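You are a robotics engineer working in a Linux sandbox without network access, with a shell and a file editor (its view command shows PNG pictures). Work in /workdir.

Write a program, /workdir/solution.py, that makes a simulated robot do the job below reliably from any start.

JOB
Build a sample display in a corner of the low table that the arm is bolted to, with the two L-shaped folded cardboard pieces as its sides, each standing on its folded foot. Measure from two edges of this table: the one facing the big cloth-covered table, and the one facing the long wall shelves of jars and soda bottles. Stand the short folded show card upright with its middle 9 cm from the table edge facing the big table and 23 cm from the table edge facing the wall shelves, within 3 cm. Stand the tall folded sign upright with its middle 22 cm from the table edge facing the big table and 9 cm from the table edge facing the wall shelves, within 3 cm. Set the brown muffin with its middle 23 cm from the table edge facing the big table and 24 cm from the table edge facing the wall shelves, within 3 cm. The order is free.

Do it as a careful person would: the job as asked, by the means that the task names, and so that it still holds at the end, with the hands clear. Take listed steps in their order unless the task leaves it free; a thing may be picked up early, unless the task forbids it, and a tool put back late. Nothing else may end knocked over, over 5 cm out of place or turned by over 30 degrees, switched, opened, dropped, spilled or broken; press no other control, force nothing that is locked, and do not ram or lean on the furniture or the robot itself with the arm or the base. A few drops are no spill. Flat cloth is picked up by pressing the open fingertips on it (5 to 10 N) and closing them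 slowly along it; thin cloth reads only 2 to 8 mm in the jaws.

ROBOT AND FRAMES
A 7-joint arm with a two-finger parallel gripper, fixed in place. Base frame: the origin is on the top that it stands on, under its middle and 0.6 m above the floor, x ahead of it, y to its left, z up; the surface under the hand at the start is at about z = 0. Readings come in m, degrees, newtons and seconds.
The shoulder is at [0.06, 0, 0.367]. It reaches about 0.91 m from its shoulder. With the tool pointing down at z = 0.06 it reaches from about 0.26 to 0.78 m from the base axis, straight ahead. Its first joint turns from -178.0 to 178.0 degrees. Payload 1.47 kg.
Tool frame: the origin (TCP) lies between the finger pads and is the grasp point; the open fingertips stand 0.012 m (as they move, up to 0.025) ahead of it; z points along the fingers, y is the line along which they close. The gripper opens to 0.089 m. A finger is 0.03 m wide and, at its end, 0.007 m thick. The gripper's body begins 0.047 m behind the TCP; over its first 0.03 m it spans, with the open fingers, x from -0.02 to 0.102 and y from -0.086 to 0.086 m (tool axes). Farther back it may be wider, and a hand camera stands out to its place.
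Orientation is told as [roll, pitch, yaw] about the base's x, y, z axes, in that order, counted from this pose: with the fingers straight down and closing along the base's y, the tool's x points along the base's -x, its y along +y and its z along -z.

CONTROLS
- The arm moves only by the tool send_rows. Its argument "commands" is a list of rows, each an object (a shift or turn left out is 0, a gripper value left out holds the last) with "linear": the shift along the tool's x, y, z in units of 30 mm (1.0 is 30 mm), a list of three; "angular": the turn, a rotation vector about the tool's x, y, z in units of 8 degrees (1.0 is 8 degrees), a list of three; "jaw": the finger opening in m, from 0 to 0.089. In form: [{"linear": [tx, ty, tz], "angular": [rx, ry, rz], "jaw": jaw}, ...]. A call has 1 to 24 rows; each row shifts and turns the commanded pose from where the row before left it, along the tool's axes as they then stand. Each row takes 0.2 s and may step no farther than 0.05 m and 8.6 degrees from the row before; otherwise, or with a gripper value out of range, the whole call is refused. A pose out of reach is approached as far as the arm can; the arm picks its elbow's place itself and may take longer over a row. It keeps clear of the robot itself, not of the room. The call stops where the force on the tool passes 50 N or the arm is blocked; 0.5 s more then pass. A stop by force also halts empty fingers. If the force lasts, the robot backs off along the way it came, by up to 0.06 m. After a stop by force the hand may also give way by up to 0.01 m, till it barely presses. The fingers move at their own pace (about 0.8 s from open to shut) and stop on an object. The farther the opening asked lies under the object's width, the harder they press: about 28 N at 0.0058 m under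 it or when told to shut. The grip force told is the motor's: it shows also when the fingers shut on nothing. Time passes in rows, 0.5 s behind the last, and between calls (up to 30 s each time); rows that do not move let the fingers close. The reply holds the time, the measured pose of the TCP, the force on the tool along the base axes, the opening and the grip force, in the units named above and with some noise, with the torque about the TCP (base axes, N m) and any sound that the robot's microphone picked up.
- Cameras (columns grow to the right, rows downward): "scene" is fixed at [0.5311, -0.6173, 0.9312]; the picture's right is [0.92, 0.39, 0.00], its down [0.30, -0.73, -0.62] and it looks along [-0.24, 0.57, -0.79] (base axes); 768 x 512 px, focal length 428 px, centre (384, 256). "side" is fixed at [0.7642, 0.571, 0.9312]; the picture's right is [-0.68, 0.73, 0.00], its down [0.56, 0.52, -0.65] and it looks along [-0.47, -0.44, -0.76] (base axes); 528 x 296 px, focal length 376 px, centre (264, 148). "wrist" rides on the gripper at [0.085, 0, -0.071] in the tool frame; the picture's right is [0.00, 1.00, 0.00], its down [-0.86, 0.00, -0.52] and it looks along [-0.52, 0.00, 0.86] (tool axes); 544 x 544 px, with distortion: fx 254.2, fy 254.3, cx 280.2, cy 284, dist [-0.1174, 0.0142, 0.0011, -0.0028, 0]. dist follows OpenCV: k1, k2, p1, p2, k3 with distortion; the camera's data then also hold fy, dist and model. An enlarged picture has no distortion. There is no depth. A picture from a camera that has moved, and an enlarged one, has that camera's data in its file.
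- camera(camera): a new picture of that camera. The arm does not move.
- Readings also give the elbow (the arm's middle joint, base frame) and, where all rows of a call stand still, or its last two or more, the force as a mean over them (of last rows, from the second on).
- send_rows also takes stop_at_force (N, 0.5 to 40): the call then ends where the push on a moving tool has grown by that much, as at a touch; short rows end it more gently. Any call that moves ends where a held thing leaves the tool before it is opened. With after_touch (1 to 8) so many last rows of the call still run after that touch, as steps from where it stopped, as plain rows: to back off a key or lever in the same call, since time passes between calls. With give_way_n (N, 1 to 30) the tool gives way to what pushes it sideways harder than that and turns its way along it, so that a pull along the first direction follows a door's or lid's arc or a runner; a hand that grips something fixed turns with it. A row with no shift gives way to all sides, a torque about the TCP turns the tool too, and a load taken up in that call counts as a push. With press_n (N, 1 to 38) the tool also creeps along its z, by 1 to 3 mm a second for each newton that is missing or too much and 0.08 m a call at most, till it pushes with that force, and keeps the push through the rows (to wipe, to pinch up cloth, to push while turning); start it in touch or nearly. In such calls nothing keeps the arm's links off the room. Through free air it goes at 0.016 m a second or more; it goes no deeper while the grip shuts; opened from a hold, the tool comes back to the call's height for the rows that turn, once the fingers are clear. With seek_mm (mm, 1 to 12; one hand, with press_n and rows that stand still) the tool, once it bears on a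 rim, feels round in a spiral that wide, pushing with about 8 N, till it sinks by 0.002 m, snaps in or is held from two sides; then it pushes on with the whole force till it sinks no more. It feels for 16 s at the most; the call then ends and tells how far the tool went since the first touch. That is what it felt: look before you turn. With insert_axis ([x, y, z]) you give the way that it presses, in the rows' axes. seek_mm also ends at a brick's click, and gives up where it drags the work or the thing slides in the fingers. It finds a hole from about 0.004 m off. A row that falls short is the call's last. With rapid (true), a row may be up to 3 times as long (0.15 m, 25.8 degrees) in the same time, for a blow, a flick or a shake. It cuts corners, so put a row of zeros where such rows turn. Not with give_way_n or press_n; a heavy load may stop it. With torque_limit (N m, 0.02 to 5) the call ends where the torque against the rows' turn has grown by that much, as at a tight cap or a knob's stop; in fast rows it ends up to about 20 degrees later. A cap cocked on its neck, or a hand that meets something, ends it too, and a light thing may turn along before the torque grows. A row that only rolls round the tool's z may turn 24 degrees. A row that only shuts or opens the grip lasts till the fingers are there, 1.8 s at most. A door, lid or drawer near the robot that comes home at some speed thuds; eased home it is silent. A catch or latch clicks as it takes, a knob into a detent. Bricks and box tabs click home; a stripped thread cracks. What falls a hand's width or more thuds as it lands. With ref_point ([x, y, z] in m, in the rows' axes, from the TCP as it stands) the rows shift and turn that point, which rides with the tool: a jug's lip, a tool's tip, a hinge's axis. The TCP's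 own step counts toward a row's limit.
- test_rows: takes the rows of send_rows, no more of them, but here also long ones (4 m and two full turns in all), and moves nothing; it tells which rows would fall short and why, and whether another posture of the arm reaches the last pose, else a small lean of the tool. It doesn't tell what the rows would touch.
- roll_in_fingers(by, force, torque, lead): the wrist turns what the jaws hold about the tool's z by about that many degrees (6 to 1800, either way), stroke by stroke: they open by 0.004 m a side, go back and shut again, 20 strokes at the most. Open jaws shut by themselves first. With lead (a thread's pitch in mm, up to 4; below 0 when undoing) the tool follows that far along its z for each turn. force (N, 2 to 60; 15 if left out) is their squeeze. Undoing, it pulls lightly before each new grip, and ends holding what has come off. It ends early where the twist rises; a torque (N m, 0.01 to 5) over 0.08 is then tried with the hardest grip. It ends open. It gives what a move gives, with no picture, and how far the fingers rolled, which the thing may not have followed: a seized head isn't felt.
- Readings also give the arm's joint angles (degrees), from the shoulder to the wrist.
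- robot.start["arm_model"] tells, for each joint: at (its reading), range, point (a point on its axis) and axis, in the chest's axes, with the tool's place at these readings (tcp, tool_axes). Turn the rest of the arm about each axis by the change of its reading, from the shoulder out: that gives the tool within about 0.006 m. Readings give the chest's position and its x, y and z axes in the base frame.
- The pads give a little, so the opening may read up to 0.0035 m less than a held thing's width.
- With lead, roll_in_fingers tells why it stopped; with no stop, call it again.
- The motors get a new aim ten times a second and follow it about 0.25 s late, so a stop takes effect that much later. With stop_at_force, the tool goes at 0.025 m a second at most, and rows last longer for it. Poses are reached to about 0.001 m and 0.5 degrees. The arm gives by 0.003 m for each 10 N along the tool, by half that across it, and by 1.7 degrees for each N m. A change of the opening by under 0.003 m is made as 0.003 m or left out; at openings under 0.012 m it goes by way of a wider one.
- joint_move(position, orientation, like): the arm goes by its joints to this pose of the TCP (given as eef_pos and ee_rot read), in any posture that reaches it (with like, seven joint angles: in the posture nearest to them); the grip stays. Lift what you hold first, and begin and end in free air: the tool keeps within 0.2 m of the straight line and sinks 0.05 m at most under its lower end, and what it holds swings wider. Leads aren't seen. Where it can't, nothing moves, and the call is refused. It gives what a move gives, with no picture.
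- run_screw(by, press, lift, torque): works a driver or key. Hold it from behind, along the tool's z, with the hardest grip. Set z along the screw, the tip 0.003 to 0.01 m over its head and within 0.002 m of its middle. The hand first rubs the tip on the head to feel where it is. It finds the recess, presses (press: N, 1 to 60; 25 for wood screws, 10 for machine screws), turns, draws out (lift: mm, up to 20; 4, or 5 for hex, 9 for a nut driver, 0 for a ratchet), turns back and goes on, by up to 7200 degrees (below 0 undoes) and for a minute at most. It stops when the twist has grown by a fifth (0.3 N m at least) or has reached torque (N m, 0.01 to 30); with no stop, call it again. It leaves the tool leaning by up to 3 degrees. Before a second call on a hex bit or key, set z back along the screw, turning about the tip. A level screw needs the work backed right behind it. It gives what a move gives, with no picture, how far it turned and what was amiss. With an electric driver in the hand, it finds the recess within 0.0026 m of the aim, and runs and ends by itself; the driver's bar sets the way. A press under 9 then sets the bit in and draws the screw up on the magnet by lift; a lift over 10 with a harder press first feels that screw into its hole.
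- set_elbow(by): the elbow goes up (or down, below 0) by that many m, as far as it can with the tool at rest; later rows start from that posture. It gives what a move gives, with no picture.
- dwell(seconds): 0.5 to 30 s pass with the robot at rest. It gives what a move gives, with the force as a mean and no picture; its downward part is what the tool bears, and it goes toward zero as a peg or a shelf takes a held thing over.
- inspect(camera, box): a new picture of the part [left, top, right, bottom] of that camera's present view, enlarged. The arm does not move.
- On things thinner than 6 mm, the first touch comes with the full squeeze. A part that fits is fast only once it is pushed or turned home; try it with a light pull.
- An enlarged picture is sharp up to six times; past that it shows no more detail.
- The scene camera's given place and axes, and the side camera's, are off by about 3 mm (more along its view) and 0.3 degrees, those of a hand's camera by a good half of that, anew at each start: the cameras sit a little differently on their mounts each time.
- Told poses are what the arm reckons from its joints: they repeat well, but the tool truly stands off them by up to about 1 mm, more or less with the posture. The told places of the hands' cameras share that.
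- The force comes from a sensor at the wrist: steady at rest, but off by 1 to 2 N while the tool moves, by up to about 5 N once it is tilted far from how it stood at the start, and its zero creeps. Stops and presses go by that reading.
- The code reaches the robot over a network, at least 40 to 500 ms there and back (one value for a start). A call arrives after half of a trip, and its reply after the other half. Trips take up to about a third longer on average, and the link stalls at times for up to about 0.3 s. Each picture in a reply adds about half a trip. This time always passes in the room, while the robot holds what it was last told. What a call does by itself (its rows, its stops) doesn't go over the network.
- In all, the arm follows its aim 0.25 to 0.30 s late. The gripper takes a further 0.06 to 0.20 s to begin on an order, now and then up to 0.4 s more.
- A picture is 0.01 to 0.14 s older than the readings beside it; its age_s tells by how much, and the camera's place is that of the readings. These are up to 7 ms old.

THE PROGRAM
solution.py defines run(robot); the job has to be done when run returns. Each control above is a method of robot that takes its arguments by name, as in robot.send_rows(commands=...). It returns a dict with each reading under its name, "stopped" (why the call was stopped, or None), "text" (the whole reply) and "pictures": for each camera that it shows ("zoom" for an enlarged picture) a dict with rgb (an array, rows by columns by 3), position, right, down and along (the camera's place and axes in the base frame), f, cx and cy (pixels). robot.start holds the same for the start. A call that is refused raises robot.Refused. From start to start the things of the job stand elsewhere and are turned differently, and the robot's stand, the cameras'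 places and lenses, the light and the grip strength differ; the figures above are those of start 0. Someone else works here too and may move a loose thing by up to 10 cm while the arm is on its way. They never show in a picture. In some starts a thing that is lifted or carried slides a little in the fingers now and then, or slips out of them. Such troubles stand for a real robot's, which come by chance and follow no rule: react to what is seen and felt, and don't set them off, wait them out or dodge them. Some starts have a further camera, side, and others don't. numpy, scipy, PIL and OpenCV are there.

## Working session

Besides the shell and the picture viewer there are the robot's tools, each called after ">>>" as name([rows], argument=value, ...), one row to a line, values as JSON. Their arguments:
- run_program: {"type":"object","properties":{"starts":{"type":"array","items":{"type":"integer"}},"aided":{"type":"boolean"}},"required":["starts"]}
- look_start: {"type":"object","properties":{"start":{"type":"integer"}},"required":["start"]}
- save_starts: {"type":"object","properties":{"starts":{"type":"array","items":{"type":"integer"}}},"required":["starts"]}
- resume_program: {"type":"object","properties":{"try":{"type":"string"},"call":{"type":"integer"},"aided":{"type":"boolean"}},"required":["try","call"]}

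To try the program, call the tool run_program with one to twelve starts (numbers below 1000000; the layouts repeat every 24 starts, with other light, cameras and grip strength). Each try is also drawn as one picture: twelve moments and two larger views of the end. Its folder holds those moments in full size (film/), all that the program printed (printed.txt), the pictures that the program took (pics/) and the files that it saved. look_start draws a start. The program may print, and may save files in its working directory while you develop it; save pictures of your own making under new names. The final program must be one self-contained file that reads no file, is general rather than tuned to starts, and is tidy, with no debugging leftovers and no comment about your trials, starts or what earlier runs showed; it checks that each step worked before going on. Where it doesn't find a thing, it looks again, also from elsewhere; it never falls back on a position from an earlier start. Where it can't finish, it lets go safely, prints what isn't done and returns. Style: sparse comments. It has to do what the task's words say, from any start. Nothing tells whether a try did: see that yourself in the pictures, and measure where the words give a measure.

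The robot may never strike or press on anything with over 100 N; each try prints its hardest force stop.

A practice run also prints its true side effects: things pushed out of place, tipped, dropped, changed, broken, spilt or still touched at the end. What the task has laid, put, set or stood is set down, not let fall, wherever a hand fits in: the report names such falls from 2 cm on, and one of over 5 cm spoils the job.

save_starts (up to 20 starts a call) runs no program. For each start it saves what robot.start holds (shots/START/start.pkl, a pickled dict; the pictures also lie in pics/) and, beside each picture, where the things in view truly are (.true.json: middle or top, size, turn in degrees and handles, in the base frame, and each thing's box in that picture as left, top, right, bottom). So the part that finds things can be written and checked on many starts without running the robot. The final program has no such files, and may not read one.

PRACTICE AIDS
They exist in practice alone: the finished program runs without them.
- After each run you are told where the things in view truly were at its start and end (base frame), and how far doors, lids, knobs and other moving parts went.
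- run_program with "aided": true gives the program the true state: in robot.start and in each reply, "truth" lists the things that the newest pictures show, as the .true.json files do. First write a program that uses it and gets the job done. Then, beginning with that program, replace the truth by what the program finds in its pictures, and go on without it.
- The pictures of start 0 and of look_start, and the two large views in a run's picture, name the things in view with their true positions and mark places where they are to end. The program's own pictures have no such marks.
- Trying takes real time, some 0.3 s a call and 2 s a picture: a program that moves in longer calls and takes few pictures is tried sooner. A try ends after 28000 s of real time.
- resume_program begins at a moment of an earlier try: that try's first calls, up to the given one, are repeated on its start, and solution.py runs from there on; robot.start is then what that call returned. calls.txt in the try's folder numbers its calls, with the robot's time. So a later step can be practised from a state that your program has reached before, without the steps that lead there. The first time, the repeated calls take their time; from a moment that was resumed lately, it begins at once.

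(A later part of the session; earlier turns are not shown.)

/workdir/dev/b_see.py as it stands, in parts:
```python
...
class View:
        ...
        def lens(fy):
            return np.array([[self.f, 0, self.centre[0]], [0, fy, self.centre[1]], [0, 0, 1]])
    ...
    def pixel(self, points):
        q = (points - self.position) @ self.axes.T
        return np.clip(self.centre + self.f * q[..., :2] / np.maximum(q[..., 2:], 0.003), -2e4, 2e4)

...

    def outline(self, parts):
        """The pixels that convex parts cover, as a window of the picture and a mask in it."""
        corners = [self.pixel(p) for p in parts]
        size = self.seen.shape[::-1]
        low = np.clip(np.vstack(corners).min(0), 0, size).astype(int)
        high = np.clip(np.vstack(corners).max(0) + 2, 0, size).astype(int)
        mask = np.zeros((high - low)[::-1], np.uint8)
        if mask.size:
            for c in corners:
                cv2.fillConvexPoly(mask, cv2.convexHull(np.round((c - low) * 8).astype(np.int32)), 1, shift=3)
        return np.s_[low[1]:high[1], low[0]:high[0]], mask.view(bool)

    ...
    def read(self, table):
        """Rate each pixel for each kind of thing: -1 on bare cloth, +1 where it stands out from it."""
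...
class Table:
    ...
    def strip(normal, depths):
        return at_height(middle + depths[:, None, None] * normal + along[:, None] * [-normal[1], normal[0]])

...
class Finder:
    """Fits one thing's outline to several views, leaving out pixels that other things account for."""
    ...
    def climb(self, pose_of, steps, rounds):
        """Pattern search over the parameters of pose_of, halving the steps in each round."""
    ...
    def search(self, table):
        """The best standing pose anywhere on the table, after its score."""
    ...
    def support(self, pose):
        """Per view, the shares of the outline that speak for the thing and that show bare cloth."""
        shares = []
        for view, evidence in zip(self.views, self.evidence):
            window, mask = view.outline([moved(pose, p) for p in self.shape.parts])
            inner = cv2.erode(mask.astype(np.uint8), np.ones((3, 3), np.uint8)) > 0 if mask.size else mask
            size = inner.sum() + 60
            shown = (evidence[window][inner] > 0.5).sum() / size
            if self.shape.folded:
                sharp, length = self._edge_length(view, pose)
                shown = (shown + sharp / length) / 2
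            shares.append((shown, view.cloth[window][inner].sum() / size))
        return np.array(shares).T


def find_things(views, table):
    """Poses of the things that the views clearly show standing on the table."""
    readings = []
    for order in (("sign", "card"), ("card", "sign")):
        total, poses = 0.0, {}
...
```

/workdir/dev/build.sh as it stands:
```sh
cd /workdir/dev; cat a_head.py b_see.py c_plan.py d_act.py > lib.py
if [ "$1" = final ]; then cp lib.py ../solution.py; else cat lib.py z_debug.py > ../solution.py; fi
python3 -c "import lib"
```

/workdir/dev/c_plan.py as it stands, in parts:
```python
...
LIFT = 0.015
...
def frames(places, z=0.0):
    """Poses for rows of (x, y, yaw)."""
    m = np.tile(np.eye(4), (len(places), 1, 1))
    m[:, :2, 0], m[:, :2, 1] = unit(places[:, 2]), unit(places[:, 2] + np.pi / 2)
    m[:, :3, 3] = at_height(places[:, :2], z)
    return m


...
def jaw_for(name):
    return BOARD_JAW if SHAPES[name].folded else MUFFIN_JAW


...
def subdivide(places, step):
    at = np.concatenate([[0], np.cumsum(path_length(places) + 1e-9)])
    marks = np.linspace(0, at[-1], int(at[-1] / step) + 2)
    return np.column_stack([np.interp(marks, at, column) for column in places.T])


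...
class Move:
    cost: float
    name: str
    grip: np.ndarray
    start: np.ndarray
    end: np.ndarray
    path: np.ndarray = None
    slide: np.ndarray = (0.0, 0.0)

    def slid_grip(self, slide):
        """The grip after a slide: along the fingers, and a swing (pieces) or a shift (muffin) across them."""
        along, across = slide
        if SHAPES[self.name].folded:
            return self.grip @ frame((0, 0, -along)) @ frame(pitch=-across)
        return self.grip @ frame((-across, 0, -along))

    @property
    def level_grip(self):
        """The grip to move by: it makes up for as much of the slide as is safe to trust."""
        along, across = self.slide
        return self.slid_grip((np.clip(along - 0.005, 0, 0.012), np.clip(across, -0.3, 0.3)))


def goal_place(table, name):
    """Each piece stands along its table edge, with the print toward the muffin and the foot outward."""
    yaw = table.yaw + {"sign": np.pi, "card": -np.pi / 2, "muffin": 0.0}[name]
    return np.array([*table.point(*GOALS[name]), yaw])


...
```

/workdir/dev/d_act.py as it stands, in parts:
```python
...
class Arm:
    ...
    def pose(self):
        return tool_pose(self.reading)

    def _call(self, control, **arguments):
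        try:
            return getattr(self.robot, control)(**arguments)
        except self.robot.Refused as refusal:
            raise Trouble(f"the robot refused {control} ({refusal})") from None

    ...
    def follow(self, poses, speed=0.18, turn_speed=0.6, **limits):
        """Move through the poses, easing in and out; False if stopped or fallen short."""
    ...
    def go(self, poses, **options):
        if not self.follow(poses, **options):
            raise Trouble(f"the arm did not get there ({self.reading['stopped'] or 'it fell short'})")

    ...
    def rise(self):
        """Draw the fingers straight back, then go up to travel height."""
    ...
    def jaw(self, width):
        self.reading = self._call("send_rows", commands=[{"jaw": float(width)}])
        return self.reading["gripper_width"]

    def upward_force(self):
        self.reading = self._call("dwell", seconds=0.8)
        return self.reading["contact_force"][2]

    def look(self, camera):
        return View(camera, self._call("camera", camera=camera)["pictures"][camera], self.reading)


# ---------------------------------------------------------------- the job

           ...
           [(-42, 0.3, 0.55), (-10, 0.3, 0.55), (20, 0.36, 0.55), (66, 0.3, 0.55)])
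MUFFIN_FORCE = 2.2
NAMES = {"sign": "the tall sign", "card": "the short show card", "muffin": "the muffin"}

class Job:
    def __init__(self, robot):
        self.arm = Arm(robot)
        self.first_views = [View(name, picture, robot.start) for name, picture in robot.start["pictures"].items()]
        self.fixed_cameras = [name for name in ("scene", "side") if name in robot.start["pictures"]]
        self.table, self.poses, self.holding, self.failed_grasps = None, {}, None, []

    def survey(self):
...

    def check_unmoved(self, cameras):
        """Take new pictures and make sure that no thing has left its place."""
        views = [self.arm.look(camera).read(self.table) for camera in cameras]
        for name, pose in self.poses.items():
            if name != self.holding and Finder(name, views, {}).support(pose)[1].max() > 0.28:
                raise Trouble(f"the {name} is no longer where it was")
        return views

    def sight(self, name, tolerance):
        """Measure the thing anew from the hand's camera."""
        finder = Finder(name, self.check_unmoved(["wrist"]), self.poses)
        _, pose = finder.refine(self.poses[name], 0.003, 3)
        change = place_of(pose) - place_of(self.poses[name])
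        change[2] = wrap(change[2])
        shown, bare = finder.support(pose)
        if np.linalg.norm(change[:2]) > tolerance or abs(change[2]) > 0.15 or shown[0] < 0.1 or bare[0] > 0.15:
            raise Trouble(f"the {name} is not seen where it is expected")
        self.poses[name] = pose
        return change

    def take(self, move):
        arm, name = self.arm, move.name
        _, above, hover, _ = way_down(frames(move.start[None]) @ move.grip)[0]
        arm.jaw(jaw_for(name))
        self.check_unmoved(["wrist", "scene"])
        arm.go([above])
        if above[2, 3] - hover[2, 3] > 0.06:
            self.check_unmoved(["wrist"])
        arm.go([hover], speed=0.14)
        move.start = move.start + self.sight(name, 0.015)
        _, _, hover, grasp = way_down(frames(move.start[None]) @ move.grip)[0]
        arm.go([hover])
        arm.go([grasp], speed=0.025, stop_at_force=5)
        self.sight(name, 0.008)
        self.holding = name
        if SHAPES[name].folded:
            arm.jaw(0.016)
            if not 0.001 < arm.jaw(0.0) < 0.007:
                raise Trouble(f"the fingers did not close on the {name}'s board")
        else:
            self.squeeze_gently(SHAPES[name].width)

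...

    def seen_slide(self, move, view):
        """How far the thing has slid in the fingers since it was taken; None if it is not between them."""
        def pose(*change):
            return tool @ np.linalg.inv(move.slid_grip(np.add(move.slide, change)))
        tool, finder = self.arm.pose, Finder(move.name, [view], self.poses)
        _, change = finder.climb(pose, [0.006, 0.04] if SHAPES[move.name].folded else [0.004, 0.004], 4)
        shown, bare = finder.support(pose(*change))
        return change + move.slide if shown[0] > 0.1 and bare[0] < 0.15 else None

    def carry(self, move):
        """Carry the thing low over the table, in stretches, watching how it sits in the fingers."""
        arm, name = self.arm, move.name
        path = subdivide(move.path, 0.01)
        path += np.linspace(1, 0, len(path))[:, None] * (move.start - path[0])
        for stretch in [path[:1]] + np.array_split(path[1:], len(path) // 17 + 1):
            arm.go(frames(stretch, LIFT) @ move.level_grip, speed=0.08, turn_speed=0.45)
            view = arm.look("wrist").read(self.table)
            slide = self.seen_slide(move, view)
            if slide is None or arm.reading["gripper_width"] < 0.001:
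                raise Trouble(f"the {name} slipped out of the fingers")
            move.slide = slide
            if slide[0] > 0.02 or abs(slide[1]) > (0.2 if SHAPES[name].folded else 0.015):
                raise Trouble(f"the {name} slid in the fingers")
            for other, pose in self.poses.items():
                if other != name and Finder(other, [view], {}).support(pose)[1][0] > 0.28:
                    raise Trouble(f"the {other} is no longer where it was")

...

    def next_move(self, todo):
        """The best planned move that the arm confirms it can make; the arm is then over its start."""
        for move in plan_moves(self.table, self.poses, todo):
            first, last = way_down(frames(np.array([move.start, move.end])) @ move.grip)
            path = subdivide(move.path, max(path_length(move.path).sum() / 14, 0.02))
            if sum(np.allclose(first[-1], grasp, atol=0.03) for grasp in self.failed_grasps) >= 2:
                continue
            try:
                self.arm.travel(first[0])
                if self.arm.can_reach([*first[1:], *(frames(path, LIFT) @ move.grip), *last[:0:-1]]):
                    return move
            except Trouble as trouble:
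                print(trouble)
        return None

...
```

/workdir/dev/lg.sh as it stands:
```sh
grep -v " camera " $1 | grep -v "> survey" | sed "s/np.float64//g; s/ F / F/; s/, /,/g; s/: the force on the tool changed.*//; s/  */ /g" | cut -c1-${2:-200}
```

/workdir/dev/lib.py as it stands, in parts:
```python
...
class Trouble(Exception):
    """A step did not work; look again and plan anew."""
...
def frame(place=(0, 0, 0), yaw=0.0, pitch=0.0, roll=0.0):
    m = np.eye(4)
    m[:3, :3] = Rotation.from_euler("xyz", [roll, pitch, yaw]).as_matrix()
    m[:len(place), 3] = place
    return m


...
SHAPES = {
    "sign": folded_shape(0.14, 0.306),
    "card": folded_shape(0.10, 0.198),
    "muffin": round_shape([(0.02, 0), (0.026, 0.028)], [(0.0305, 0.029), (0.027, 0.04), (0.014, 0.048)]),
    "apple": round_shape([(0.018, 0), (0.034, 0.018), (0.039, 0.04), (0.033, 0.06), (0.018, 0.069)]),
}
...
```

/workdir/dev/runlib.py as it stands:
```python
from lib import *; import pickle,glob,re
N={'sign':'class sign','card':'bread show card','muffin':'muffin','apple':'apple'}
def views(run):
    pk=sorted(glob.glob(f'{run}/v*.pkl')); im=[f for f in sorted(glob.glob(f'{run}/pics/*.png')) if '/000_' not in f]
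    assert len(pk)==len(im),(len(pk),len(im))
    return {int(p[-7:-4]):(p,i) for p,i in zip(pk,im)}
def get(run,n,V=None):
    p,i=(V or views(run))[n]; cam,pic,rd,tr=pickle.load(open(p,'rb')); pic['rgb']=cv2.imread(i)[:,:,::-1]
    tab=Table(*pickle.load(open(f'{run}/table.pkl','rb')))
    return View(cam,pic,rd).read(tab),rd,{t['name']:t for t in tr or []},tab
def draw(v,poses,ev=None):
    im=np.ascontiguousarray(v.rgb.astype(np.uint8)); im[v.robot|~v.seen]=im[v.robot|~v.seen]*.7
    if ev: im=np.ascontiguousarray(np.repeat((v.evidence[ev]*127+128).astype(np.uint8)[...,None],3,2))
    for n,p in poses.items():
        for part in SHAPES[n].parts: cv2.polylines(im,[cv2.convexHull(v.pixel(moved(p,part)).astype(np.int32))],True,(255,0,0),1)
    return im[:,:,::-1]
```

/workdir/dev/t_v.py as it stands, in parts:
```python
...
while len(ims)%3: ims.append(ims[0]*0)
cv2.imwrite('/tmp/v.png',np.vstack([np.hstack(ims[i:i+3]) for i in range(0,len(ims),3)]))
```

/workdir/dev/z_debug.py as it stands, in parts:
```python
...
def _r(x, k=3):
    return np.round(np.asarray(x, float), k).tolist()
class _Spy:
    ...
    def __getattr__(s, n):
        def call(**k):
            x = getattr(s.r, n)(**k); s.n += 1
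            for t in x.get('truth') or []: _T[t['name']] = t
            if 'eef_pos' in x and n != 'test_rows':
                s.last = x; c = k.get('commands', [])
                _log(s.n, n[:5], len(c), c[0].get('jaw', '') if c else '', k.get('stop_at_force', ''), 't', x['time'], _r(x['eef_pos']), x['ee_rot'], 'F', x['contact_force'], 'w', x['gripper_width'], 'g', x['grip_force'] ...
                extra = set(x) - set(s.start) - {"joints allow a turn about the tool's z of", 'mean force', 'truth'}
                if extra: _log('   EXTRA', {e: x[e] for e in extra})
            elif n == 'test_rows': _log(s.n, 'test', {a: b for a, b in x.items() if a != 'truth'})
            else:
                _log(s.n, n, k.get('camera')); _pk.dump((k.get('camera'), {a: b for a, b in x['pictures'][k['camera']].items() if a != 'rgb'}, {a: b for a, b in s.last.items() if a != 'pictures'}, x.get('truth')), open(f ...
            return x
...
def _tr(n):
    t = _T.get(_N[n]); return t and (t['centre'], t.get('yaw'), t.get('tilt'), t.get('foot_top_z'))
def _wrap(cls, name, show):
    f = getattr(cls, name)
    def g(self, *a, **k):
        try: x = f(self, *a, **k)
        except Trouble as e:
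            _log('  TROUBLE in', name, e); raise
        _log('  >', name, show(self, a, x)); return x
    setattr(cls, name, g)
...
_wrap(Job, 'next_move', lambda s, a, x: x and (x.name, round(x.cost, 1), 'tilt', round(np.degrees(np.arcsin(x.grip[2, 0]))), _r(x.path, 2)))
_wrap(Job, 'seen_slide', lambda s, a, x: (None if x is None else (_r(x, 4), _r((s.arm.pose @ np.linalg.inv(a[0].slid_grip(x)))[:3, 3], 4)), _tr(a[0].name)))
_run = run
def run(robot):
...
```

```bash
cd /workdir/dev && python3 - <<'EOF'
s = open('d_act.py').read()
s = s.replace('''        self.reading = self._call("dwell", seconds=0.8)
        return self.reading["contact_force"][2]
''', '''        self.reading = self._call("dwell", seconds=1.0)
        return self.reading["mean force"][2]
''')
a = s.index('    def seen_slide(')
b = s.index('    def next_move(')
s = s[:a] + '''    def table_bears_it(self):
        return self.arm.upward_force() > self.empty_force - WEIGHT / 2

    def seen_offset(self, move, view):
        """How far the thing has slid across the fingers; None if it is not between them."""
        held, finder = self.arm.pose @ np.linalg.inv(move.grip), Finder(move.name, [view], self.poses)
        _, (across, up) = finder.climb(lambda x, z: held @ frame((x, 0, z)), [0.005, 0.005], 3)
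        shown, bare = finder.support(held @ frame((across, 0, up)))
        return across if shown[0] > 0.1 and bare[0] < 0.15 else None

    def carry(self, move):
        """Carry the thing low over the table, in stretches, checking how it sits in the fingers."""
        arm, name, sunk = self.arm, move.name, 0.0
        path = subdivide(move.path, 0.01)
        path += np.linspace(1, 0, len(path))[:, None] * (move.start - path[0])
        for stretch in [path[:1]] + np.array_split(path[1:], len(path) // 15 + 1):
            arm.go(frames(stretch, LIFT + sunk) @ move.grip, speed=0.08, turn_speed=0.45)
            borne, view = self.table_bears_it(), arm.look("wrist").read(self.table)
            offset = self.seen_offset(move, view)
            if offset is None or arm.reading["gripper_width"] < 0.001:
                raise Trouble(f"the {name} slipped out of the fingers")
            if abs(offset) > 0.014 or (borne and (sunk or not SHAPES[name].folded)):
                raise Trouble(f"the {name} slid in the fingers")
            if borne:
                sunk = 0.012
                arm.go(frames(stretch[-1:], LIFT + sunk) @ move.grip, speed=0.04)
            self.check_unmoved([view])

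    def set_down(self, move):
        """Lower the thing until the table bears it or the hand is below the height at which it took it."""
        lowest = self.arm.aim.copy()
        lowest[2, 3] = move.grip[2, 3] - (0.008 if SHAPES[move.name].folded else 0.002)
        for _ in range(4):
            if self.arm.follow([lowest], speed=0.01, stop_at_force=2.5) or self.table_bears_it():
                return

    def shift(self, move):
        arm = self.arm
        try:
            self.take(move)
            self.carry(move)
        finally:
            if self.holding and arm.reading["gripper_width"] > 0.001:
                self.set_down(move)
            self.holding = None
            arm.jaw(jaw_for(move.name))
            arm.rise()

''' + s[b:]
s = s.replace('''    def check_unmoved(self, cameras):
        """Take new pictures and make sure that no thing has left its place."""
        views = [self.arm.look(camera).read(self.table) for camera in cameras]
''', '''    def look(self, camera):
        return self.arm.look(camera).read(self.table)

    def check_unmoved(self, *views):
''')
s = s.replace('''                raise Trouble(f"the {name} is no longer where it was")
        return views
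''', '''                raise Trouble(f"the {name} is no longer where it was")
''')
s = s.replace('''        finder = Finder(name, self.check_unmoved(["wrist"]), self.poses)
''', '''        view = self.look("wrist")
        self.check_unmoved(view)
        finder = Finder(name, [view], self.poses)
''')
s = s.replace('self.check_unmoved(["wrist", "scene"])', 'self.check_unmoved(self.look("wrist"), self.look("scene"))')
s = s.replace('self.check_unmoved(["wrist"])', 'self.check_unmoved(self.look("wrist"))')
s = s.replace('self.check_unmoved([view])', 'self.check_unmoved(view)')
s = s.replace('arm.look("wrist").read(self.table)\n            offset', 'self.look("wrist")\n            offset')
s = s.replace('''        self.sight(name, 0.008)
        self.holding = name
''', '''        self.empty_force = arm.upward_force()
        self.sight(name, 0.008)
        self.holding = name
''')
s = s.replace('MUFFIN_FORCE = 2.2\n', 'MUFFIN_FORCE, WEIGHT = 2.2, 0.9\n')
s = s.replace('''        self.table, self.poses, self.holding, self.failed_grasps = None, {}, None, []
''', '''        self.table, self.poses, self.failed_grasps = None, {}, []
        self.holding, self.empty_force = None, 0.0
''')
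open('d_act.py', 'w').write(s)

p = open('c_plan.py').read()
a = p.index("    slide: np.ndarray"); e = p.index("\ndef goal_place")
p = p[:a] + "\n" + p[e:]
open('c_plan.py', 'w').write(p)

b = open('b_see.py').read()
b = b.replace('''            inner = cv2.erode(mask.astype(np.uint8), np.ones((3, 3), np.uint8)) > 0 if mask.size else mask
''', '''            rim = 2 * max(round(0.003 * view.f / np.linalg.norm(pose[:3, 3] - view.position)), 1) + 1
            inner = cv2.erode(mask.astype(np.uint8), np.ones((rim, rim), np.uint8)) > 0 if mask.size else mask
''')
open('b_see.py', 'w').write(b)

z = open('z_debug.py').read()
a = z.index("_wrap(Job, 'seen_slide'"); e = z.index("_run = run")
z = z[:a] + "_wrap(Job, 'seen_offset', lambda s, a, x: (x and _r(x, 4), _r((s.arm.pose @ np.linalg.inv(a[0].grip))[:3, 3]), _tr(a[0].name)))\n" + z[e:]
z = z.replace("'F', x['contact_force']", "'F', x.get('mean force') or x['contact_force']")
open('z_debug.py', 'w').write(z)
EOF
sh build.sh; sed -n '/^class Move/,/^def goal/p' c_plan.py
grep "> survey" ../runs/007_start0/log.txt | sed -n 4p | cut -c1-600
cat > t_alarm.py <<'EOF'
from runlib import *
run='../runs/007_start0'; V=views(run)
v,rd,tr,tab=get(run,149,V)
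for dx in (-.004,0,.004):
  for dy in (-.004,0,.004):
    for a in (-2,0,2):
        print(np.round(Finder('sign',[v],{}).support(frame((.599+dx,-.094+dy),np.radians(-135+a)))[1],2),end=' ')
  print()
print(Finder('muffin',[v],{}).support(frame((.484,.006)))[1], Finder('card',[v],{}).support(frame((.345,-.042),np.radians(-167))))
EOF
python3 t_alarm.py
```

```text
class Move:
    cost: float
    name: str
    grip: np.ndarray
    start: np.ndarray
    end: np.ndarray
    path: np.ndarray = None


def goal_place(table, name):
  > survey ({'sign': ([0.6, -0.094, -134.297], ([0.599, -0.094, 0.153], -135.0, 0, [0.0, 0.307])), 'card': ([0.332, -0.175, 137.735], ([0.332, -0.173, 0.099], 137.0, 0, [0.0, 0.198])), 'muffin': ([0.485, 0.007, 0.0], ([0.484, 0.006, 0.024], None, None, None)), 'apple': ([0.253, -0.427, 0.0], ([0.253, -0.426, 0.033], -135.0, 0, [0.0, 0.065]))}, Table(yaw=np.float64(0.7853981633974483), reach=array([0.579, 0.581, 0.161, 0.139])), None)
[0.54] [0.53] [0.5] [0.54] [0.52] [0.5] [0.53] [0.52] [0.5] 
[0.42] [0.41] [0.43] [0.41] [0.39] [0.36] [0.41] [0.38] [0.35] 
[0.29] [0.31] [0.34] [0.25] [0.22] [0.24] [0.26] [0.22] [0.16] 
[6.01199887e-05] [[0.68275911]
 [0.03315479]]
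```

```bash
cd /workdir/dev && cat > t_alarm2.py <<'EOF'
from runlib import *
run='../runs/007_start0'; V=views(run)
v,rd,tr,tab=get(run,149,V)
print(tr.get('class sign')); print(v.position, rd['eef_pos'], rd['ee_rot'])
p={'sign':frame((.599,-.094),np.radians(-135))}
a=draw(v,p)[:140,500:]; b=np.repeat((v.cloth*255).astype(np.uint8)[:140,500:,None],3,2)
raw=cv2.imread(V[149][1])[:140,-a.shape[1]:]
cv2.imwrite('/tmp/v.png',cv2.resize(np.hstack([a,b,raw]),None,fx=2.5,fy=2.5))
EOF
python3 t_alarm2.py
```

```text
{'name': 'class sign', 'centre': [0.599, -0.094, 0.153], 'size': [0.14, 0.071, 0.307], 'yaw': -135.0, 'tilt': 0, 'foot_top_z': [0.0, 0.307]}
[ 0.4272 -0.0347  0.255 ] [0.3404, -0.0414, 0.1868] [-10.3, -1.2, -166.7]
```

View /tmp/v.png

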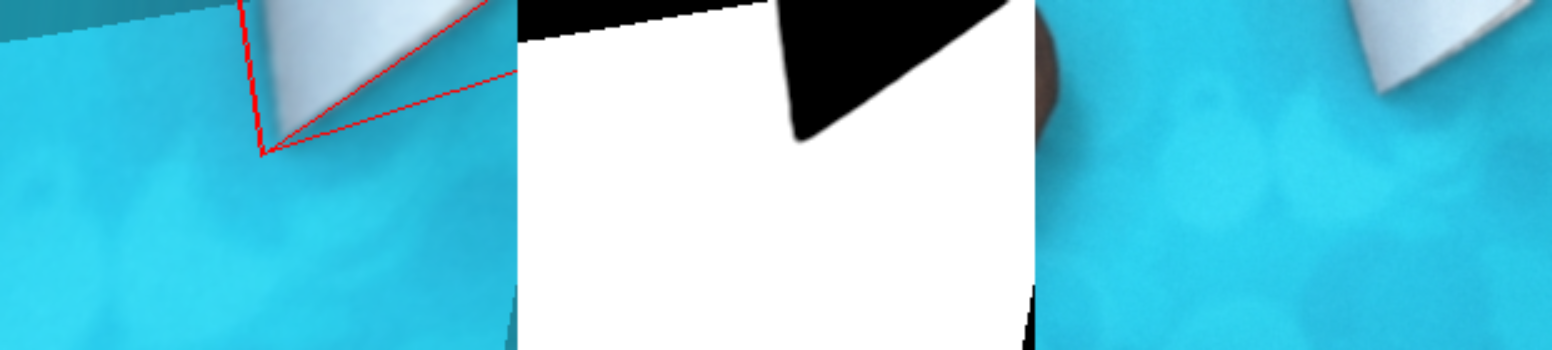

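```bash
cd /workdir/dev && python3 - <<'EOF'
b = open('b_see.py').read()
b = b.replace('''    def outline(self, parts):
        """The pixels that convex parts cover, as a window of the picture and a mask in it."""
        corners = [self.pixel(p) for p in parts]
''', '''    def _in_front(self, corners):
        """A convex part, cut off just ahead of the lens."""
        depth = (corners - self.position) @ self.axes[2] - 0.015
        ahead = depth > 0
        if ahead.all() or not ahead.any():
            return corners
        share = depth[ahead, None] / (depth[ahead, None] - depth[~ahead])
        cuts = corners[ahead, None] + share[..., None] * (corners[~ahead] - corners[ahead, None])
        return np.vstack([corners[ahead], cuts.reshape(-1, 3)])

    def outline(self, parts):
        """The pixels that convex parts cover, as a window of the picture and a mask in it."""
        corners = [self.pixel(self._in_front(p)) for p in parts]
''')
open('b_see.py', 'w').write(b)
EOF
sh build.sh; python3 t_alarm.py; python3 t_see.py | tail -12
```

```text
[0.32] [0.29] [0.26] [0.28] [0.24] [0.2] [0.34] [0.3] [0.25] 
[0.09] [0.06] [0.09] [0.18] [0.11] [0.03] [0.3] [0.24] [0.16] 
[0.] [0.] [0.] [0.08] [0.] [0.] [0.23] [0.14] [0.02] 
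[6.01199887e-05] [[0.68275911]
 [0.03315479]]
0   tab -1 1 0.0 g 1.5 | si 1.2 0.2 (0.41 0.00) ca 2.4 1.1 (0.83 0.03) mu 1.2 (0.92 0.04) ap - (0.86 0.00) 4.3s
1   tab -1 1 0.0 g 1.5 | si 0.5 -0.7 (0.67 0.00) ca 2.5 -0.5 (0.83 0.03) mu 3.0 (0.82 0.02) ap - (0.83 0.00) 4.9s
10  tab 2 -2 0.0 g 2.8 | si 2.2 -1.7 (0.72 0.02) ca 1.0 1.4 (0.81 0.03) mu 1.4 (0.88 0.05) ap - (0.90 0.00) 3.6s
14  tab -1 -1 0.0 g 1.4 | si 1.1 -0.2 (0.78 0.01) ca 3.4 1.3 (0.85 0.04) mu 1.1 (0.80 0.03) ap 3.1 (0.82 0.01) 3.8s
17  tab -1 1 0.0 g 1.4 | si 1.0 0.0 (0.88 0.00) ca 2.0 -0.3 (0.75 0.02) mu 2.8 (0.80 0.01) ap - (0.88 0.00) 4.0s
19  tab 4 -2 -0.2 g 2.3 | si 0.0 -0.9 (0.88 0.01) ca 2.2 0.9 (0.55 0.04) mu 1.4 (0.84 0.02) ap - (0.85 0.00) 4.0s
21  tab 2 2 0.0 g 2.8 | si 1.0 0.0 (0.51 0.00) ca 1.0 -1.5 (0.87 0.05) mu 2.2 (0.78 0.02) ap - (0.86 0.00) 3.9s
22  tab -2 2 0.2 g 0.4 | si 4.0 -0.7 (0.48 0.00) ca 1.3 1.2 (0.75 0.00) mu 2.0 (0.88 0.01) ap - (0.82 0.00) 4.2s
23  tab -2 3 0.0 g 3.6 | si 2.2 0.9 (0.61 0.00) ca 2.2 0.0 (0.84 0.06) mu 2.2 (0.84 0.03) ap 5.4 (0.87 0.00) 3.8s
7   tab -1 -0 0.3 g 1.9 | si 1.0 -0.6 (0.41 0.01) ca 2.2 -0.7 (0.88 0.05) mu 3.0 (0.82 0.08) ap - (0.86 0.04) 3.9s
8   tab 0 0 0.2 g 2.4 | si 2.1 0.2 (0.61 0.00) ca 1.9 -1.0 (0.86 0.03) mu 0.3 (0.88 0.05) ap - (0.83 0.01) 3.9s
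9   tab 2 3 0.0 g 3.6 | si 1.4 -0.6 (0.57 0.00) ca 1.4 0.7 (0.87 0.08) mu 1.0 (0.82 0.03) ap - (0.87 0.00) 3.9s
```

```bash
cd /workdir/dev && python3 - <<'EOF'
s = open('d_act.py').read()
s = s.replace('''            if name != self.holding and Finder(name, views, {}).support(pose)[1].max() > 0.28:
''', '''            if name != self.holding and Finder(name, views, {}).gone_from(pose):
''')
open('d_act.py', 'w').write(s)
b = open('b_see.py').read()
b = b.replace('''        return np.array(shares).T

''', '''        return np.array(shares).T

    def gone_from(self, pose):
        nudges = 0.005 * np.array([(0, 0), (1, 0), (-1, 0), (0, 1), (0, -1)])
        return all(self.support(frame(nudge) @ pose)[1].max() > 0.28 for nudge in nudges)

''')
open('b_see.py', 'w').write(b)
EOF
sh build.sh; cat > chk.py <<'EOF'
import sys,re,glob,numpy as np
for d in sys.argv[1:]:
    L=open(d+'/log.txt').read().splitlines()
    F=[eval(re.search(r' F (\[.*?\])',l).group(1)) for l in L if ' F [' in l]
    G=[float(re.search(r' g (\S+)',l).group(1)) for l in L if ' F [' in l and 0.03<float(re.search(r' w (\S+)',l).group(1))<0.066]
    print(d.split('/')[-1],'maxF',round(np.linalg.norm(F,axis=1).max(),1),'muffin grip',max(G,default=0),'surveys',sum('> survey' in l for l in L),[l.split('TROUBLE in')[1].strip()[:60] for l in L if 'TROUBLE' in l and 'in take' not in l], [l[:150] for l in L if ' test ' in l and 'every row is in reach' not in l])
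EOF
python3 chk.py ../runs/007_*; grep -n -B3 -A3 "refused" ../runs/007_start17/printed.txt; sh lg.sh ../runs/007_start17/log.txt 150 | grep -E "joint|next" | tail -22
```

```text
007_start0 maxF 29.7 muffin grip 3.0 surveys 6 [] []
007_start1 maxF 1.6 muffin grip 2.7 surveys 6 ['sight the muffin is no longer where it was'] []
007_start10 maxF 1.4 muffin grip 2.8 surveys 5 ['sight the muffin is no longer where it was'] []
007_start14 maxF 1.6 muffin grip 2.5 surveys 4 [] []
007_start17 maxF 1.9 muffin grip 3.5 surveys 4 [] []
007_start21 maxF 2.1 muffin grip 3.1 surveys 4 [] []
1:the robot refused joint_move (it found no way there; nothing moved)
2-Done: the tall sign stands 22.1 cm from the big table's side and 9.1 cm from the shelves' side.
3-Done: the short show card stands 8.9 cm from the big table's side and 22.9 cm from the shelves' side.
4-Done: the muffin stands 23.1 cm from the big table's side and 24.2 cm from the shelves' side.
3 joint 0 t 8.5 [0.464,-0.114,0.5] [0.2,0.0,164.1] F[0.0,-0.5,0.3] w 0.0887 g 0.0 q [-15,-10,-1,99,0,91,0] 
5 joint 0 t 10.5 [0.342,-0.312,0.5] [-0.2,-0.1,132.1] F[0.3,-0.3,0.0] w 0.0887 g 0.1 q [-43,-10,-4,99,0,91,0] 
7 joint 0 t 12.6 [0.134,-0.414,0.5] [0.0,0.0,100.3] F[0.0,-0.3,0.1] w 0.0887 g 0.0 q [-79,-10,0,99,0,91,0] 
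11 joint 0 t 20.6 [0.412,-0.172,0.48] [-10.4,14.6,177.2] F[0.0,-0.3,0.0] w 0.0887 g 0.1 q [-24,-23,-10,117,13,78,-33] 
 > next_move ('sign',(3.5),'tilt',15,[[0.43,-0.15,3.14],[0.41,-0.49,3.14]])
39 joint 0 t 65.0 [0.132,-0.413,0.5] [0.2,0.1,99.9] F[0.0,-0.3,0.0] w 0.0553 g 0.1 q [-79,-10,-1,99,0,91,0] 
41 joint 0 t 67.8 [0.34,-0.313,0.5] [-0.1,-0.1,131.9] F[0.3,-0.2,0.5] w 0.0553 g 0.0 q [-51,-10,2,99,0,91,0] 
43 joint 0 t 69.8 [0.463,-0.117,0.5] [0.0,0.0,164.0] F[0.0,-0.2,0.2] w 0.0553 g 0.0 q [-17,-10,0,99,0,91,0] 
47 joint 0 t 77.3 [0.285,-0.085,0.48] [0.1,-31.9,179.9] F[0.0,-0.6,0.0] w 0.0553 g 0.1 q [-43,-21,24,111,-4,118,-24] 
 > next_move ('muffin',(6.6),'tilt',-32,[[0.17,-0.06,3.14],[0.4,-0.34,3.49]])
81 joint 0 t 131.6 [0.464,-0.117,0.5] [0.1,-0.1,163.8] F[0.5,-0.7,0.7] w 0.0836 g 0.0 q [-16,-10,0,99,0,91,0] 
83 joint 0 t 133.8 [0.34,-0.313,0.5] [-0.2,-0.2,131.9] F[0.2,-0.4,0.4] w 0.0836 g 0.0 q [-47,-9,-1,98,0,91,0] 
85 joint 0 t 136.0 [0.132,-0.414,0.5] [0.0,-0.1,100.0] F[0.4,-0.8,0.0] w 0.0836 g 0.0 q [-79,-10,-1,99,0,91,0] 
89 joint 0 t 146.7 [0.123,-0.231,0.48] [-9.9,-0.1,-105.1] F[0.3,-0.4,0.4] w 0.0836 g 0.0 q [-55,-40,-7,125,-12,102,-136] 
 > next_move ('card',(7.4),'tilt',0,[[0.11,-0.21,-1.84],[0.13,-0.23,-1.84],[0.47,-0.21,-1.57],[0.53,-0.29,-1.57],[0.54,-0.35,-1.57]])
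120 joint 0 t 198.6 [0.463,-0.117,0.5] [0.0,-0.3,164.0] F[0.6,-0.5,-0.2] w 0.0553 g 0.0 q [-14,-9,-2,99,0,91,0] 
122 joint 0 t 200.8 [0.34,-0.314,0.5] [-0.1,0.1,131.8] F[0.2,-0.3,0.6] w 0.0553 g 0.0 q [-47,-10,-1,99,0,91,0] 
124 joint 0 t 203.6 [0.133,-0.414,0.5] [0.0,0.1,99.9] F[0.6,-0.2,0.0] w 0.0553 g 0.1 q [-79,-10,-1,99,0,91,0] 
```

>>> run_program(starts=[0,1,2,3,4,5,6,7,8,9,11,12], aided=true)

```text
start 0: the program ran to its end; ended at 220 s after 143 calls; force stops 0; side effects: none; picture: runs/008_start0/film.png
truly, at the start (base frame, m): bread show card middle [0.272, -0.261, 0.099], turned 78.0 degrees; low side table top [0.304, -0.007, 0.0], turned -135.0 degrees; class sign middle [0.299, 0.437, 0.153], turned -135.0 degrees; muffin middle [0.502, -0.231, 0.025], turned 177.0 degrees; recipe sheet middle [0.724, 0.465, 0.37], its own corners [[0.741, 0.64, 0.355], [0.553, 0.435, 0.343], [0.708, 0.29, 0.382], [0.897, 0.495, 0.392]], 100% lying open; blue lunch box lid middle [0.731, 0.468, 0.355], turned -133.0 degrees; lunch box middle [0.733, 0.462, 0.317], turned -133.0 degrees; pink lunch box lid middle [0.735, 0.465, 0.29], turned -136.0 degrees; lunch box middle [0.735, 0.462, 0.269], turned -136.0 degrees; purple lunch box lid middle [0.737, 0.465, 0.241], turned -134.0 degrees; lunch box middle [0.736, 0.462, 0.221], turned -134.0 degrees; green lunch box lid middle [0.738, 0.465, 0.193], turned -137.0 degrees; dip tub lid middle [0.792, 0.466, 0.335], turned -132.0 degrees; dip tub lid middle [0.792, 0.466, 0.326], turned -132.0 degrees; lunch box middle [0.738, 0.462, 0.173], turned -137.0 degrees; dip tub middle [0.792, 0.466, 0.312], turned -132.0 degrees
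truly, at the end (base frame, m): bread show card middle [0.599, 0.09, 0.099], turned -45.0 degrees; low side table top [0.304, -0.007, 0.0], turned -135.0 degrees; class sign middle [0.609, -0.084, 0.153], turned -135.0 degrees; muffin middle [0.486, 0.006, 0.024]
truly, parts that move: napkin dispenser front turns from 0 (shut) to 85 (open) degrees: -0 at the start, -0 to -0 on the way, -0 at the end
Done: the tall sign stands 20.7 cm from the big table's side and 9.1 cm from the shelves' side.
Done: the short show card stands 9.0 cm from the big table's side and 22.0 cm from the shelves' side.
Done: the muffin stands 23.1 cm from the big table's side and 24.1 cm from the shelves' side.

start 1: the program ran to its end; ended at 244 s after 176 calls; force stops 0; side effects: none; picture: runs/008_start1/film.png
truly, at the start (base frame, m): bread show card middle [0.419, -0.324, 0.099], turned -1.0 degrees; low side table top [0.304, -0.007, 0.0], turned -135.0 degrees; class sign middle [0.268, 0.292, 0.153], turned -135.0 degrees; muffin middle [0.211, 0.076, 0.025], turned 21.0 degrees
truly, at the end (base frame, m): bread show card middle [0.593, 0.094, 0.099], turned -45.0 degrees; low side table top [0.304, -0.007, 0.0], turned -135.0 degrees; class sign middle [0.601, -0.095, 0.153], turned -135.0 degrees; muffin middle [0.489, 0.006, 0.024]
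the sign slid in the fingers; looking again
Done: the tall sign stands 22.2 cm from the big table's side and 8.9 cm from the shelves' side.
Done: the short show card stands 9.4 cm from the big table's side and 23.0 cm from the shelves' side.
Done: the muffin stands 23.1 cm from the big table's side and 24.0 cm from the shelves' side.

start 2: the program ran to its end; ended at 309 s after 201 calls; force stops 0; side effects: none; picture: runs/008_start2/film.png
truly, at the start (base frame, m): bread show card middle [0.412, 0.023, 0.099], turned 105.0 degrees; low side table top [0.22, 0.21, 0.0], turned -90.0 degrees; class sign middle [0.121, 0.307, 0.153], turned -90.0 degrees; muffin middle [0.202, 0.142, 0.025], turned 51.0 degrees; apple middle [0.532, -0.05, 0.033], turned -90.0 degrees
truly, at the end (base frame, m): bread show card middle [0.351, 0.494, 0.099], turned 0.0 degrees; low side table top [0.22, 0.21, 0.0], turned -90.0 degrees; class sign middle [0.493, 0.362, 0.153], turned -90.0 degrees; muffin middle [0.341, 0.352, 0.024]
the muffin slid in the fingers; looking again
the card slid in the fingers; looking again
Done: the tall sign stands 22.1 cm from the big table's side and 8.6 cm from the shelves' side.
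Done: the short show card stands 8.7 cm from the big table's side and 22.8 cm from the shelves' side.
Done: the muffin stands 23.0 cm from the big table's side and 23.9 cm from the shelves' side.

start 3: the program ran to its end; ended at 248 s after 168 calls; force stops 0; side effects: none; picture: runs/008_start3/film.png
truly, at the start (base frame, m): bread show card middle [0.521, 0.145, 0.099], turned 140.0 degrees; low side table top [0.22, 0.21, 0.0], turned -90.0 degrees; class sign middle [0.083, 0.402, 0.153], turned -90.0 degrees; muffin middle [0.266, 0.314, 0.025], turned 32.0 degrees; apple middle [0.48, -0.011, 0.033], turned -90.0 degrees
truly, at the end (base frame, m): bread show card middle [0.348, 0.491, 0.099], turned 0.0 degrees; low side table top [0.22, 0.21, 0.0], turned -90.0 degrees; class sign middle [0.493, 0.36, 0.153], turned -90.0 degrees; muffin middle [0.34, 0.352, 0.024]
the card slid in the fingers; looking again
Done: the tall sign stands 22.1 cm from the big table's side and 8.9 cm from the shelves' side.
Done: the short show card stands 9.0 cm from the big table's side and 23.4 cm from the shelves' side.
Done: the muffin stands 22.8 cm from the big table's side and 24.0 cm from the shelves' side.

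start 4: the program ran to its end; ended at 191 s after 140 calls; force stops 0; side effects: none; picture: runs/008_start4/film.png
truly, at the start (base frame, m): bread show card middle [0.477, 0.092, 0.099], turned -169.0 degrees; low side table top [0.22, 0.16, 0.0], turned -90.0 degrees; class sign middle [0.078, 0.33, 0.153], turned -110.0 degrees; muffin middle [0.212, 0.34, 0.025], turned -82.0 degrees
truly, at the end (base frame, m): bread show card middle [0.358, 0.441, 0.099], turned 0.0 degrees; low side table top [0.22, 0.16, 0.0], turned -90.0 degrees; class sign middle [0.492, 0.31, 0.153], turned -90.0 degrees; muffin middle [0.341, 0.302, 0.024]
Done: the tall sign stands 22.1 cm from the big table's side and 8.7 cm from the shelves' side.
Done: the short show card stands 8.8 cm from the big table's side and 22.2 cm from the shelves' side.
Done: the muffin stands 22.9 cm from the big table's side and 23.9 cm from the shelves' side.

start 5: the program ran to its end; ended at 255 s after 154 calls; force stops 0; side effects: none; picture: runs/008_start5/film.png
truly, at the start (base frame, m): bread show card middle [0.492, -0.021, 0.099], turned -116.0 degrees; low side table top [0.304, -0.007, 0.0], turned -135.0 degrees; class sign middle [0.246, 0.377, 0.153], turned -135.0 degrees; muffin middle [0.313, 0.146, 0.025], turned 66.0 degrees
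truly, at the end (base frame, m): bread show card middle [0.6, 0.098, 0.099], turned -45.0 degrees; low side table top [0.304, -0.007, 0.0], turned -135.0 degrees; class sign middle [0.605, -0.094, 0.153], turned -135.0 degrees; muffin middle [0.492, 0.011, 0.024]; recipe sheet middle [0.724, 0.465, 0.37], its own corners [[0.741, 0.64, 0.355], [0.552, 0.435, 0.343], [0.708, 0.29, 0.382], [0.896, 0.495, 0.392]], 100% lying open; lunch box middle [0.733, 0.462, 0.317], turned -133.0 degrees
the muffin is no longer where it was; looking again
Done: the tall sign stands 22.0 cm from the big table's side and 8.6 cm from the shelves' side.
Done: the short show card stands 8.6 cm from the big table's side and 22.5 cm from the shelves' side.
Done: the muffin stands 22.6 cm from the big table's side and 24.0 cm from the shelves' side.

start 6: the program ran to its end; ended at 267 s after 159 calls; force stops 0; side effects: none; picture: runs/008_start6/film.png
truly, at the start (base frame, m): bread show card middle [0.51, 0.165, 0.099], turned 136.0 degrees; low side table top [0.22, 0.26, 0.0], turned -90.0 degrees; class sign middle [0.035, 0.44, 0.153], turned -90.0 degrees; muffin middle [0.27, 0.224, 0.025], turned 116.0 degrees
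truly, at the end (base frame, m): bread show card middle [0.344, 0.541, 0.099], turned 0.0 degrees; low side table top [0.22, 0.26, 0.0], turned -90.0 degrees; class sign middle [0.49, 0.412, 0.153], turned -90.0 degrees; muffin middle [0.339, 0.401, 0.024]
the muffin is no longer where it was; looking again
Done: the tall sign stands 21.9 cm from the big table's side and 9.1 cm from the shelves' side.
Done: the short show card stands 8.9 cm from the big table's side and 23.6 cm from the shelves' side.
Done: the muffin stands 22.8 cm from the big table's side and 24.2 cm from the shelves' side.

start 7: the program ran to its end; ended at 204 s after 137 calls; force stops 0; side effects: none; picture: runs/008_start7/film.png
truly, at the start (base frame, m): bread show card middle [0.253, -0.317, 0.099], turned 109.0 degrees; low side table top [0.16, -0.22, 0.0], turned 180.0 degrees; class sign middle [0.317, 0.053, 0.153], turned 178.0 degrees; muffin middle [0.227, -0.097, 0.025], turned -53.0 degrees; lunch box middle [0.795, -0.192, 0.317], turned -178.0 degrees; recipe sheet middle [0.791, -0.183, 0.37], its own corners [[0.927, -0.072, 0.355], [0.648, -0.083, 0.343], [0.655, -0.296, 0.382], [0.934, -0.284, 0.392]], 100% lying open; blue lunch box lid middle [0.798, -0.186, 0.355], turned -178.0 degrees; pink lunch box lid middle [0.799, -0.191, 0.29], turned 179.0 degrees; lunch box middle [0.796, -0.193, 0.269], turned 179.0 degrees; purple lunch box lid middle [0.8, -0.192, 0.241], turned -179.0 degrees; lunch box middle [0.797, -0.194, 0.221], turned -179.0 degrees; green lunch box lid middle [0.801, -0.193, 0.193], turned 178.0 degrees; lunch box middle [0.798, -0.195, 0.173], turned 178.0 degrees
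truly, at the end (base frame, m): bread show card middle [0.441, -0.344, 0.099], turned -90.0 degrees; low side table top [0.16, -0.22, 0.0], turned 180.0 degrees; class sign middle [0.312, -0.49, 0.153], turned -180.0 degrees; muffin middle [0.301, -0.338, 0.024]; recipe sheet middle [0.791, -0.183, 0.37], its own corners [[0.927, -0.072, 0.355], [0.648, -0.083, 0.343], [0.655, -0.296, 0.382], [0.934, -0.284, 0.392]], 100% lying open; blue lunch box lid middle [0.798, -0.186, 0.355], turned -178.0 degrees; lunch box middle [0.795, -0.192, 0.317], turned -178.0 degrees; pink lunch box lid middle [0.799, -0.191, 0.29], turned 179.0 degrees
Done: the tall sign stands 22.1 cm from the big table's side and 9.2 cm from the shelves' side.
Done: the short show card stands 9.1 cm from the big table's side and 23.6 cm from the shelves' side.
Done: the muffin stands 23.0 cm from the big table's side and 24.4 cm from the shelves' side.

start 8: the program ran to its end; ended at 248 s after 156 calls; force stops 0; side effects: none; picture: runs/008_start8/film.png
truly, at the start (base frame, m): bread show card middle [0.564, -0.168, 0.1], turned 121.0 degrees; low side table top [0.304, -0.007, 0.0], turned -135.0 degrees; class sign middle [0.296, 0.359, 0.153], turned -135.0 degrees; muffin middle [0.407, 0.128, 0.025], turned 107.0 degrees; recipe sheet middle [0.724, 0.465, 0.37], its own corners [[0.741, 0.64, 0.355], [0.552, 0.435, 0.343], [0.708, 0.29, 0.382], [0.896, 0.495, 0.392]], 100% lying open; lunch box middle [0.733, 0.462, 0.317], turned -133.0 degrees; blue lunch box lid middle [0.731, 0.468, 0.355], turned -133.0 degrees; pink lunch box lid middle [0.735, 0.465, 0.29], turned -136.0 degrees; lunch box middle [0.735, 0.462, 0.269], turned -136.0 degrees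; purple lunch box lid middle [0.736, 0.465, 0.241], turned -134.0 degrees; lunch box middle [0.736, 0.462, 0.221], turned -134.0 degrees; green lunch box lid middle [0.738, 0.465, 0.193], turned -137.0 degrees; lunch box middle [0.737, 0.462, 0.173], turned -137.0 degrees; napkin dispenser middle [0.527, 0.669, 0.244], turned -140.0 degrees
truly, at the end (base frame, m): bread show card middle [0.594, 0.103, 0.099], turned -45.0 degrees; low side table top [0.304, -0.007, 0.0], turned -135.0 degrees; class sign middle [0.604, -0.09, 0.153], turned -135.0 degrees; muffin middle [0.489, 0.009, 0.024]; recipe sheet middle [0.724, 0.465, 0.37], its own corners [[0.741, 0.64, 0.355], [0.552, 0.435, 0.343], [0.708, 0.29, 0.382], [0.896, 0.495, 0.392]], 100% lying open; blue lunch box lid middle [0.731, 0.468, 0.355], turned -133.0 degrees; lunch box middle [0.733, 0.462, 0.317], turned -133.0 degrees
truly, parts that move: napkin dispenser front turns from 0 (shut) to 85 (open) degrees: -0 at the start, -0 to -0 on the way, -0 at the end
the muffin is no longer where it was; looking again
Done: the tall sign stands 22.0 cm from the big table's side and 8.8 cm from the shelves' side.
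Done: the short show card stands 8.8 cm from the big table's side and 23.1 cm from the shelves' side.
Done: the muffin stands 22.9 cm from the big table's side and 23.9 cm from the shelves' side.

start 9: the program ran to its end; ended at 186 s after 131 calls; force stops 0; side effects: none; picture: runs/008_start9/film.png
truly, at the start (base frame, m): bread show card middle [0.289, 0.183, 0.099], turned -43.0 degrees; low side table top [0.17, 0.16, 0.0], turned -90.0 degrees; class sign middle [0.021, 0.315, 0.153], turned -90.0 degrees; muffin middle [0.266, 0.033, 0.025], turned 20.0 degrees
truly, at the end (base frame, m): bread show card middle [0.306, 0.442, 0.099], turned 0.0 degrees; low side table top [0.17, 0.16, 0.0], turned -90.0 degrees; class sign middle [0.444, 0.31, 0.153], turned -90.0 degrees; muffin middle [0.291, 0.302, 0.024]; recipe sheet middle [0.133, 0.791, 0.37], its own corners [[0.022, 0.927, 0.355], [0.033, 0.648, 0.343], [0.245, 0.655, 0.382], [0.234, 0.934, 0.392]], 100% lying open; spare pink lid middle [0.135, 0.798, 0.365], turned -88.0 degrees; blue lunch box lid middle [0.136, 0.798, 0.355], turned -88.0 degrees; lunch box middle [0.142, 0.795, 0.317], turned -88.0 degrees; pink lunch box lid middle [0.141, 0.799, 0.29], turned -91.0 degrees; lunch box middle [0.143, 0.796, 0.269], turned -91.0 degrees
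Done: the tall sign stands 22.2 cm from the big table's side and 8.8 cm from the shelves' side.
Done: the short show card stands 8.9 cm from the big table's side and 22.6 cm from the shelves' side.
Done: the muffin stands 22.9 cm from the big table's side and 24.1 cm from the shelves' side.

start 11: the program ran to its end; ended at 297 s after 185 calls; force stops 0; side effects: none; picture: runs/008_start11/film.png
truly, at the start (base frame, m): bread show card middle [0.514, 0.267, 0.099], turned 87.0 degrees; low side table top [0.22, 0.21, 0.0], turned -90.0 degrees; class sign middle [0.155, 0.334, 0.153], turned -90.0 degrees; muffin middle [0.016, 0.309, 0.025], turned -127.0 degrees; apple middle [0.379, -0.05, 0.033], turned -90.0 degrees
truly, at the end (base frame, m): bread show card middle [0.348, 0.492, 0.099], turned 0.0 degrees; low side table top [0.22, 0.21, 0.0], turned -90.0 degrees; class sign middle [0.493, 0.359, 0.153], turned -90.0 degrees; muffin middle [0.342, 0.35, 0.024]
the muffin is no longer where it was; looking again
the muffin slipped out of the fingers; looking again
Done: the tall sign stands 22.2 cm from the big table's side and 8.6 cm from the shelves' side.
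Done: the short show card stands 8.8 cm from the big table's side and 23.1 cm from the shelves' side.
Done: the muffin stands 23.0 cm from the big table's side and 23.8 cm from the shelves' side.

start 12: the program ran to its end; ended at 285 s after 181 calls; force stops 0; side effects: none; picture: runs/008_start12/film.png
truly, at the start (base frame, m): bread show card middle [0.379, -0.102, 0.099], turned 171.0 degrees; low side table top [0.339, 0.028, 0.0], turned -135.0 degrees; class sign middle [0.221, 0.335, 0.153], turned -135.0 degrees; muffin middle [0.242, 0.121, 0.025], turned 9.0 degrees; apple middle [0.23, -0.23, 0.033], turned -135.0 degrees
truly, at the end (base frame, m): bread show card middle [0.629, 0.134, 0.099], turned -45.0 degrees; low side table top [0.339, 0.028, 0.0], turned -135.0 degrees; class sign middle [0.635, -0.059, 0.153], turned -135.0 degrees; muffin middle [0.52, 0.042, 0.024]
the muffin slid in the fingers; looking again
Done: the tall sign stands 22.1 cm from the big table's side and 8.9 cm from the shelves' side.
Done: the short show card stands 8.7 cm from the big table's side and 23.0 cm from the shelves' side.
Done: the muffin stands 23.0 cm from the big table's side and 24.3 cm from the shelves' side.
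```

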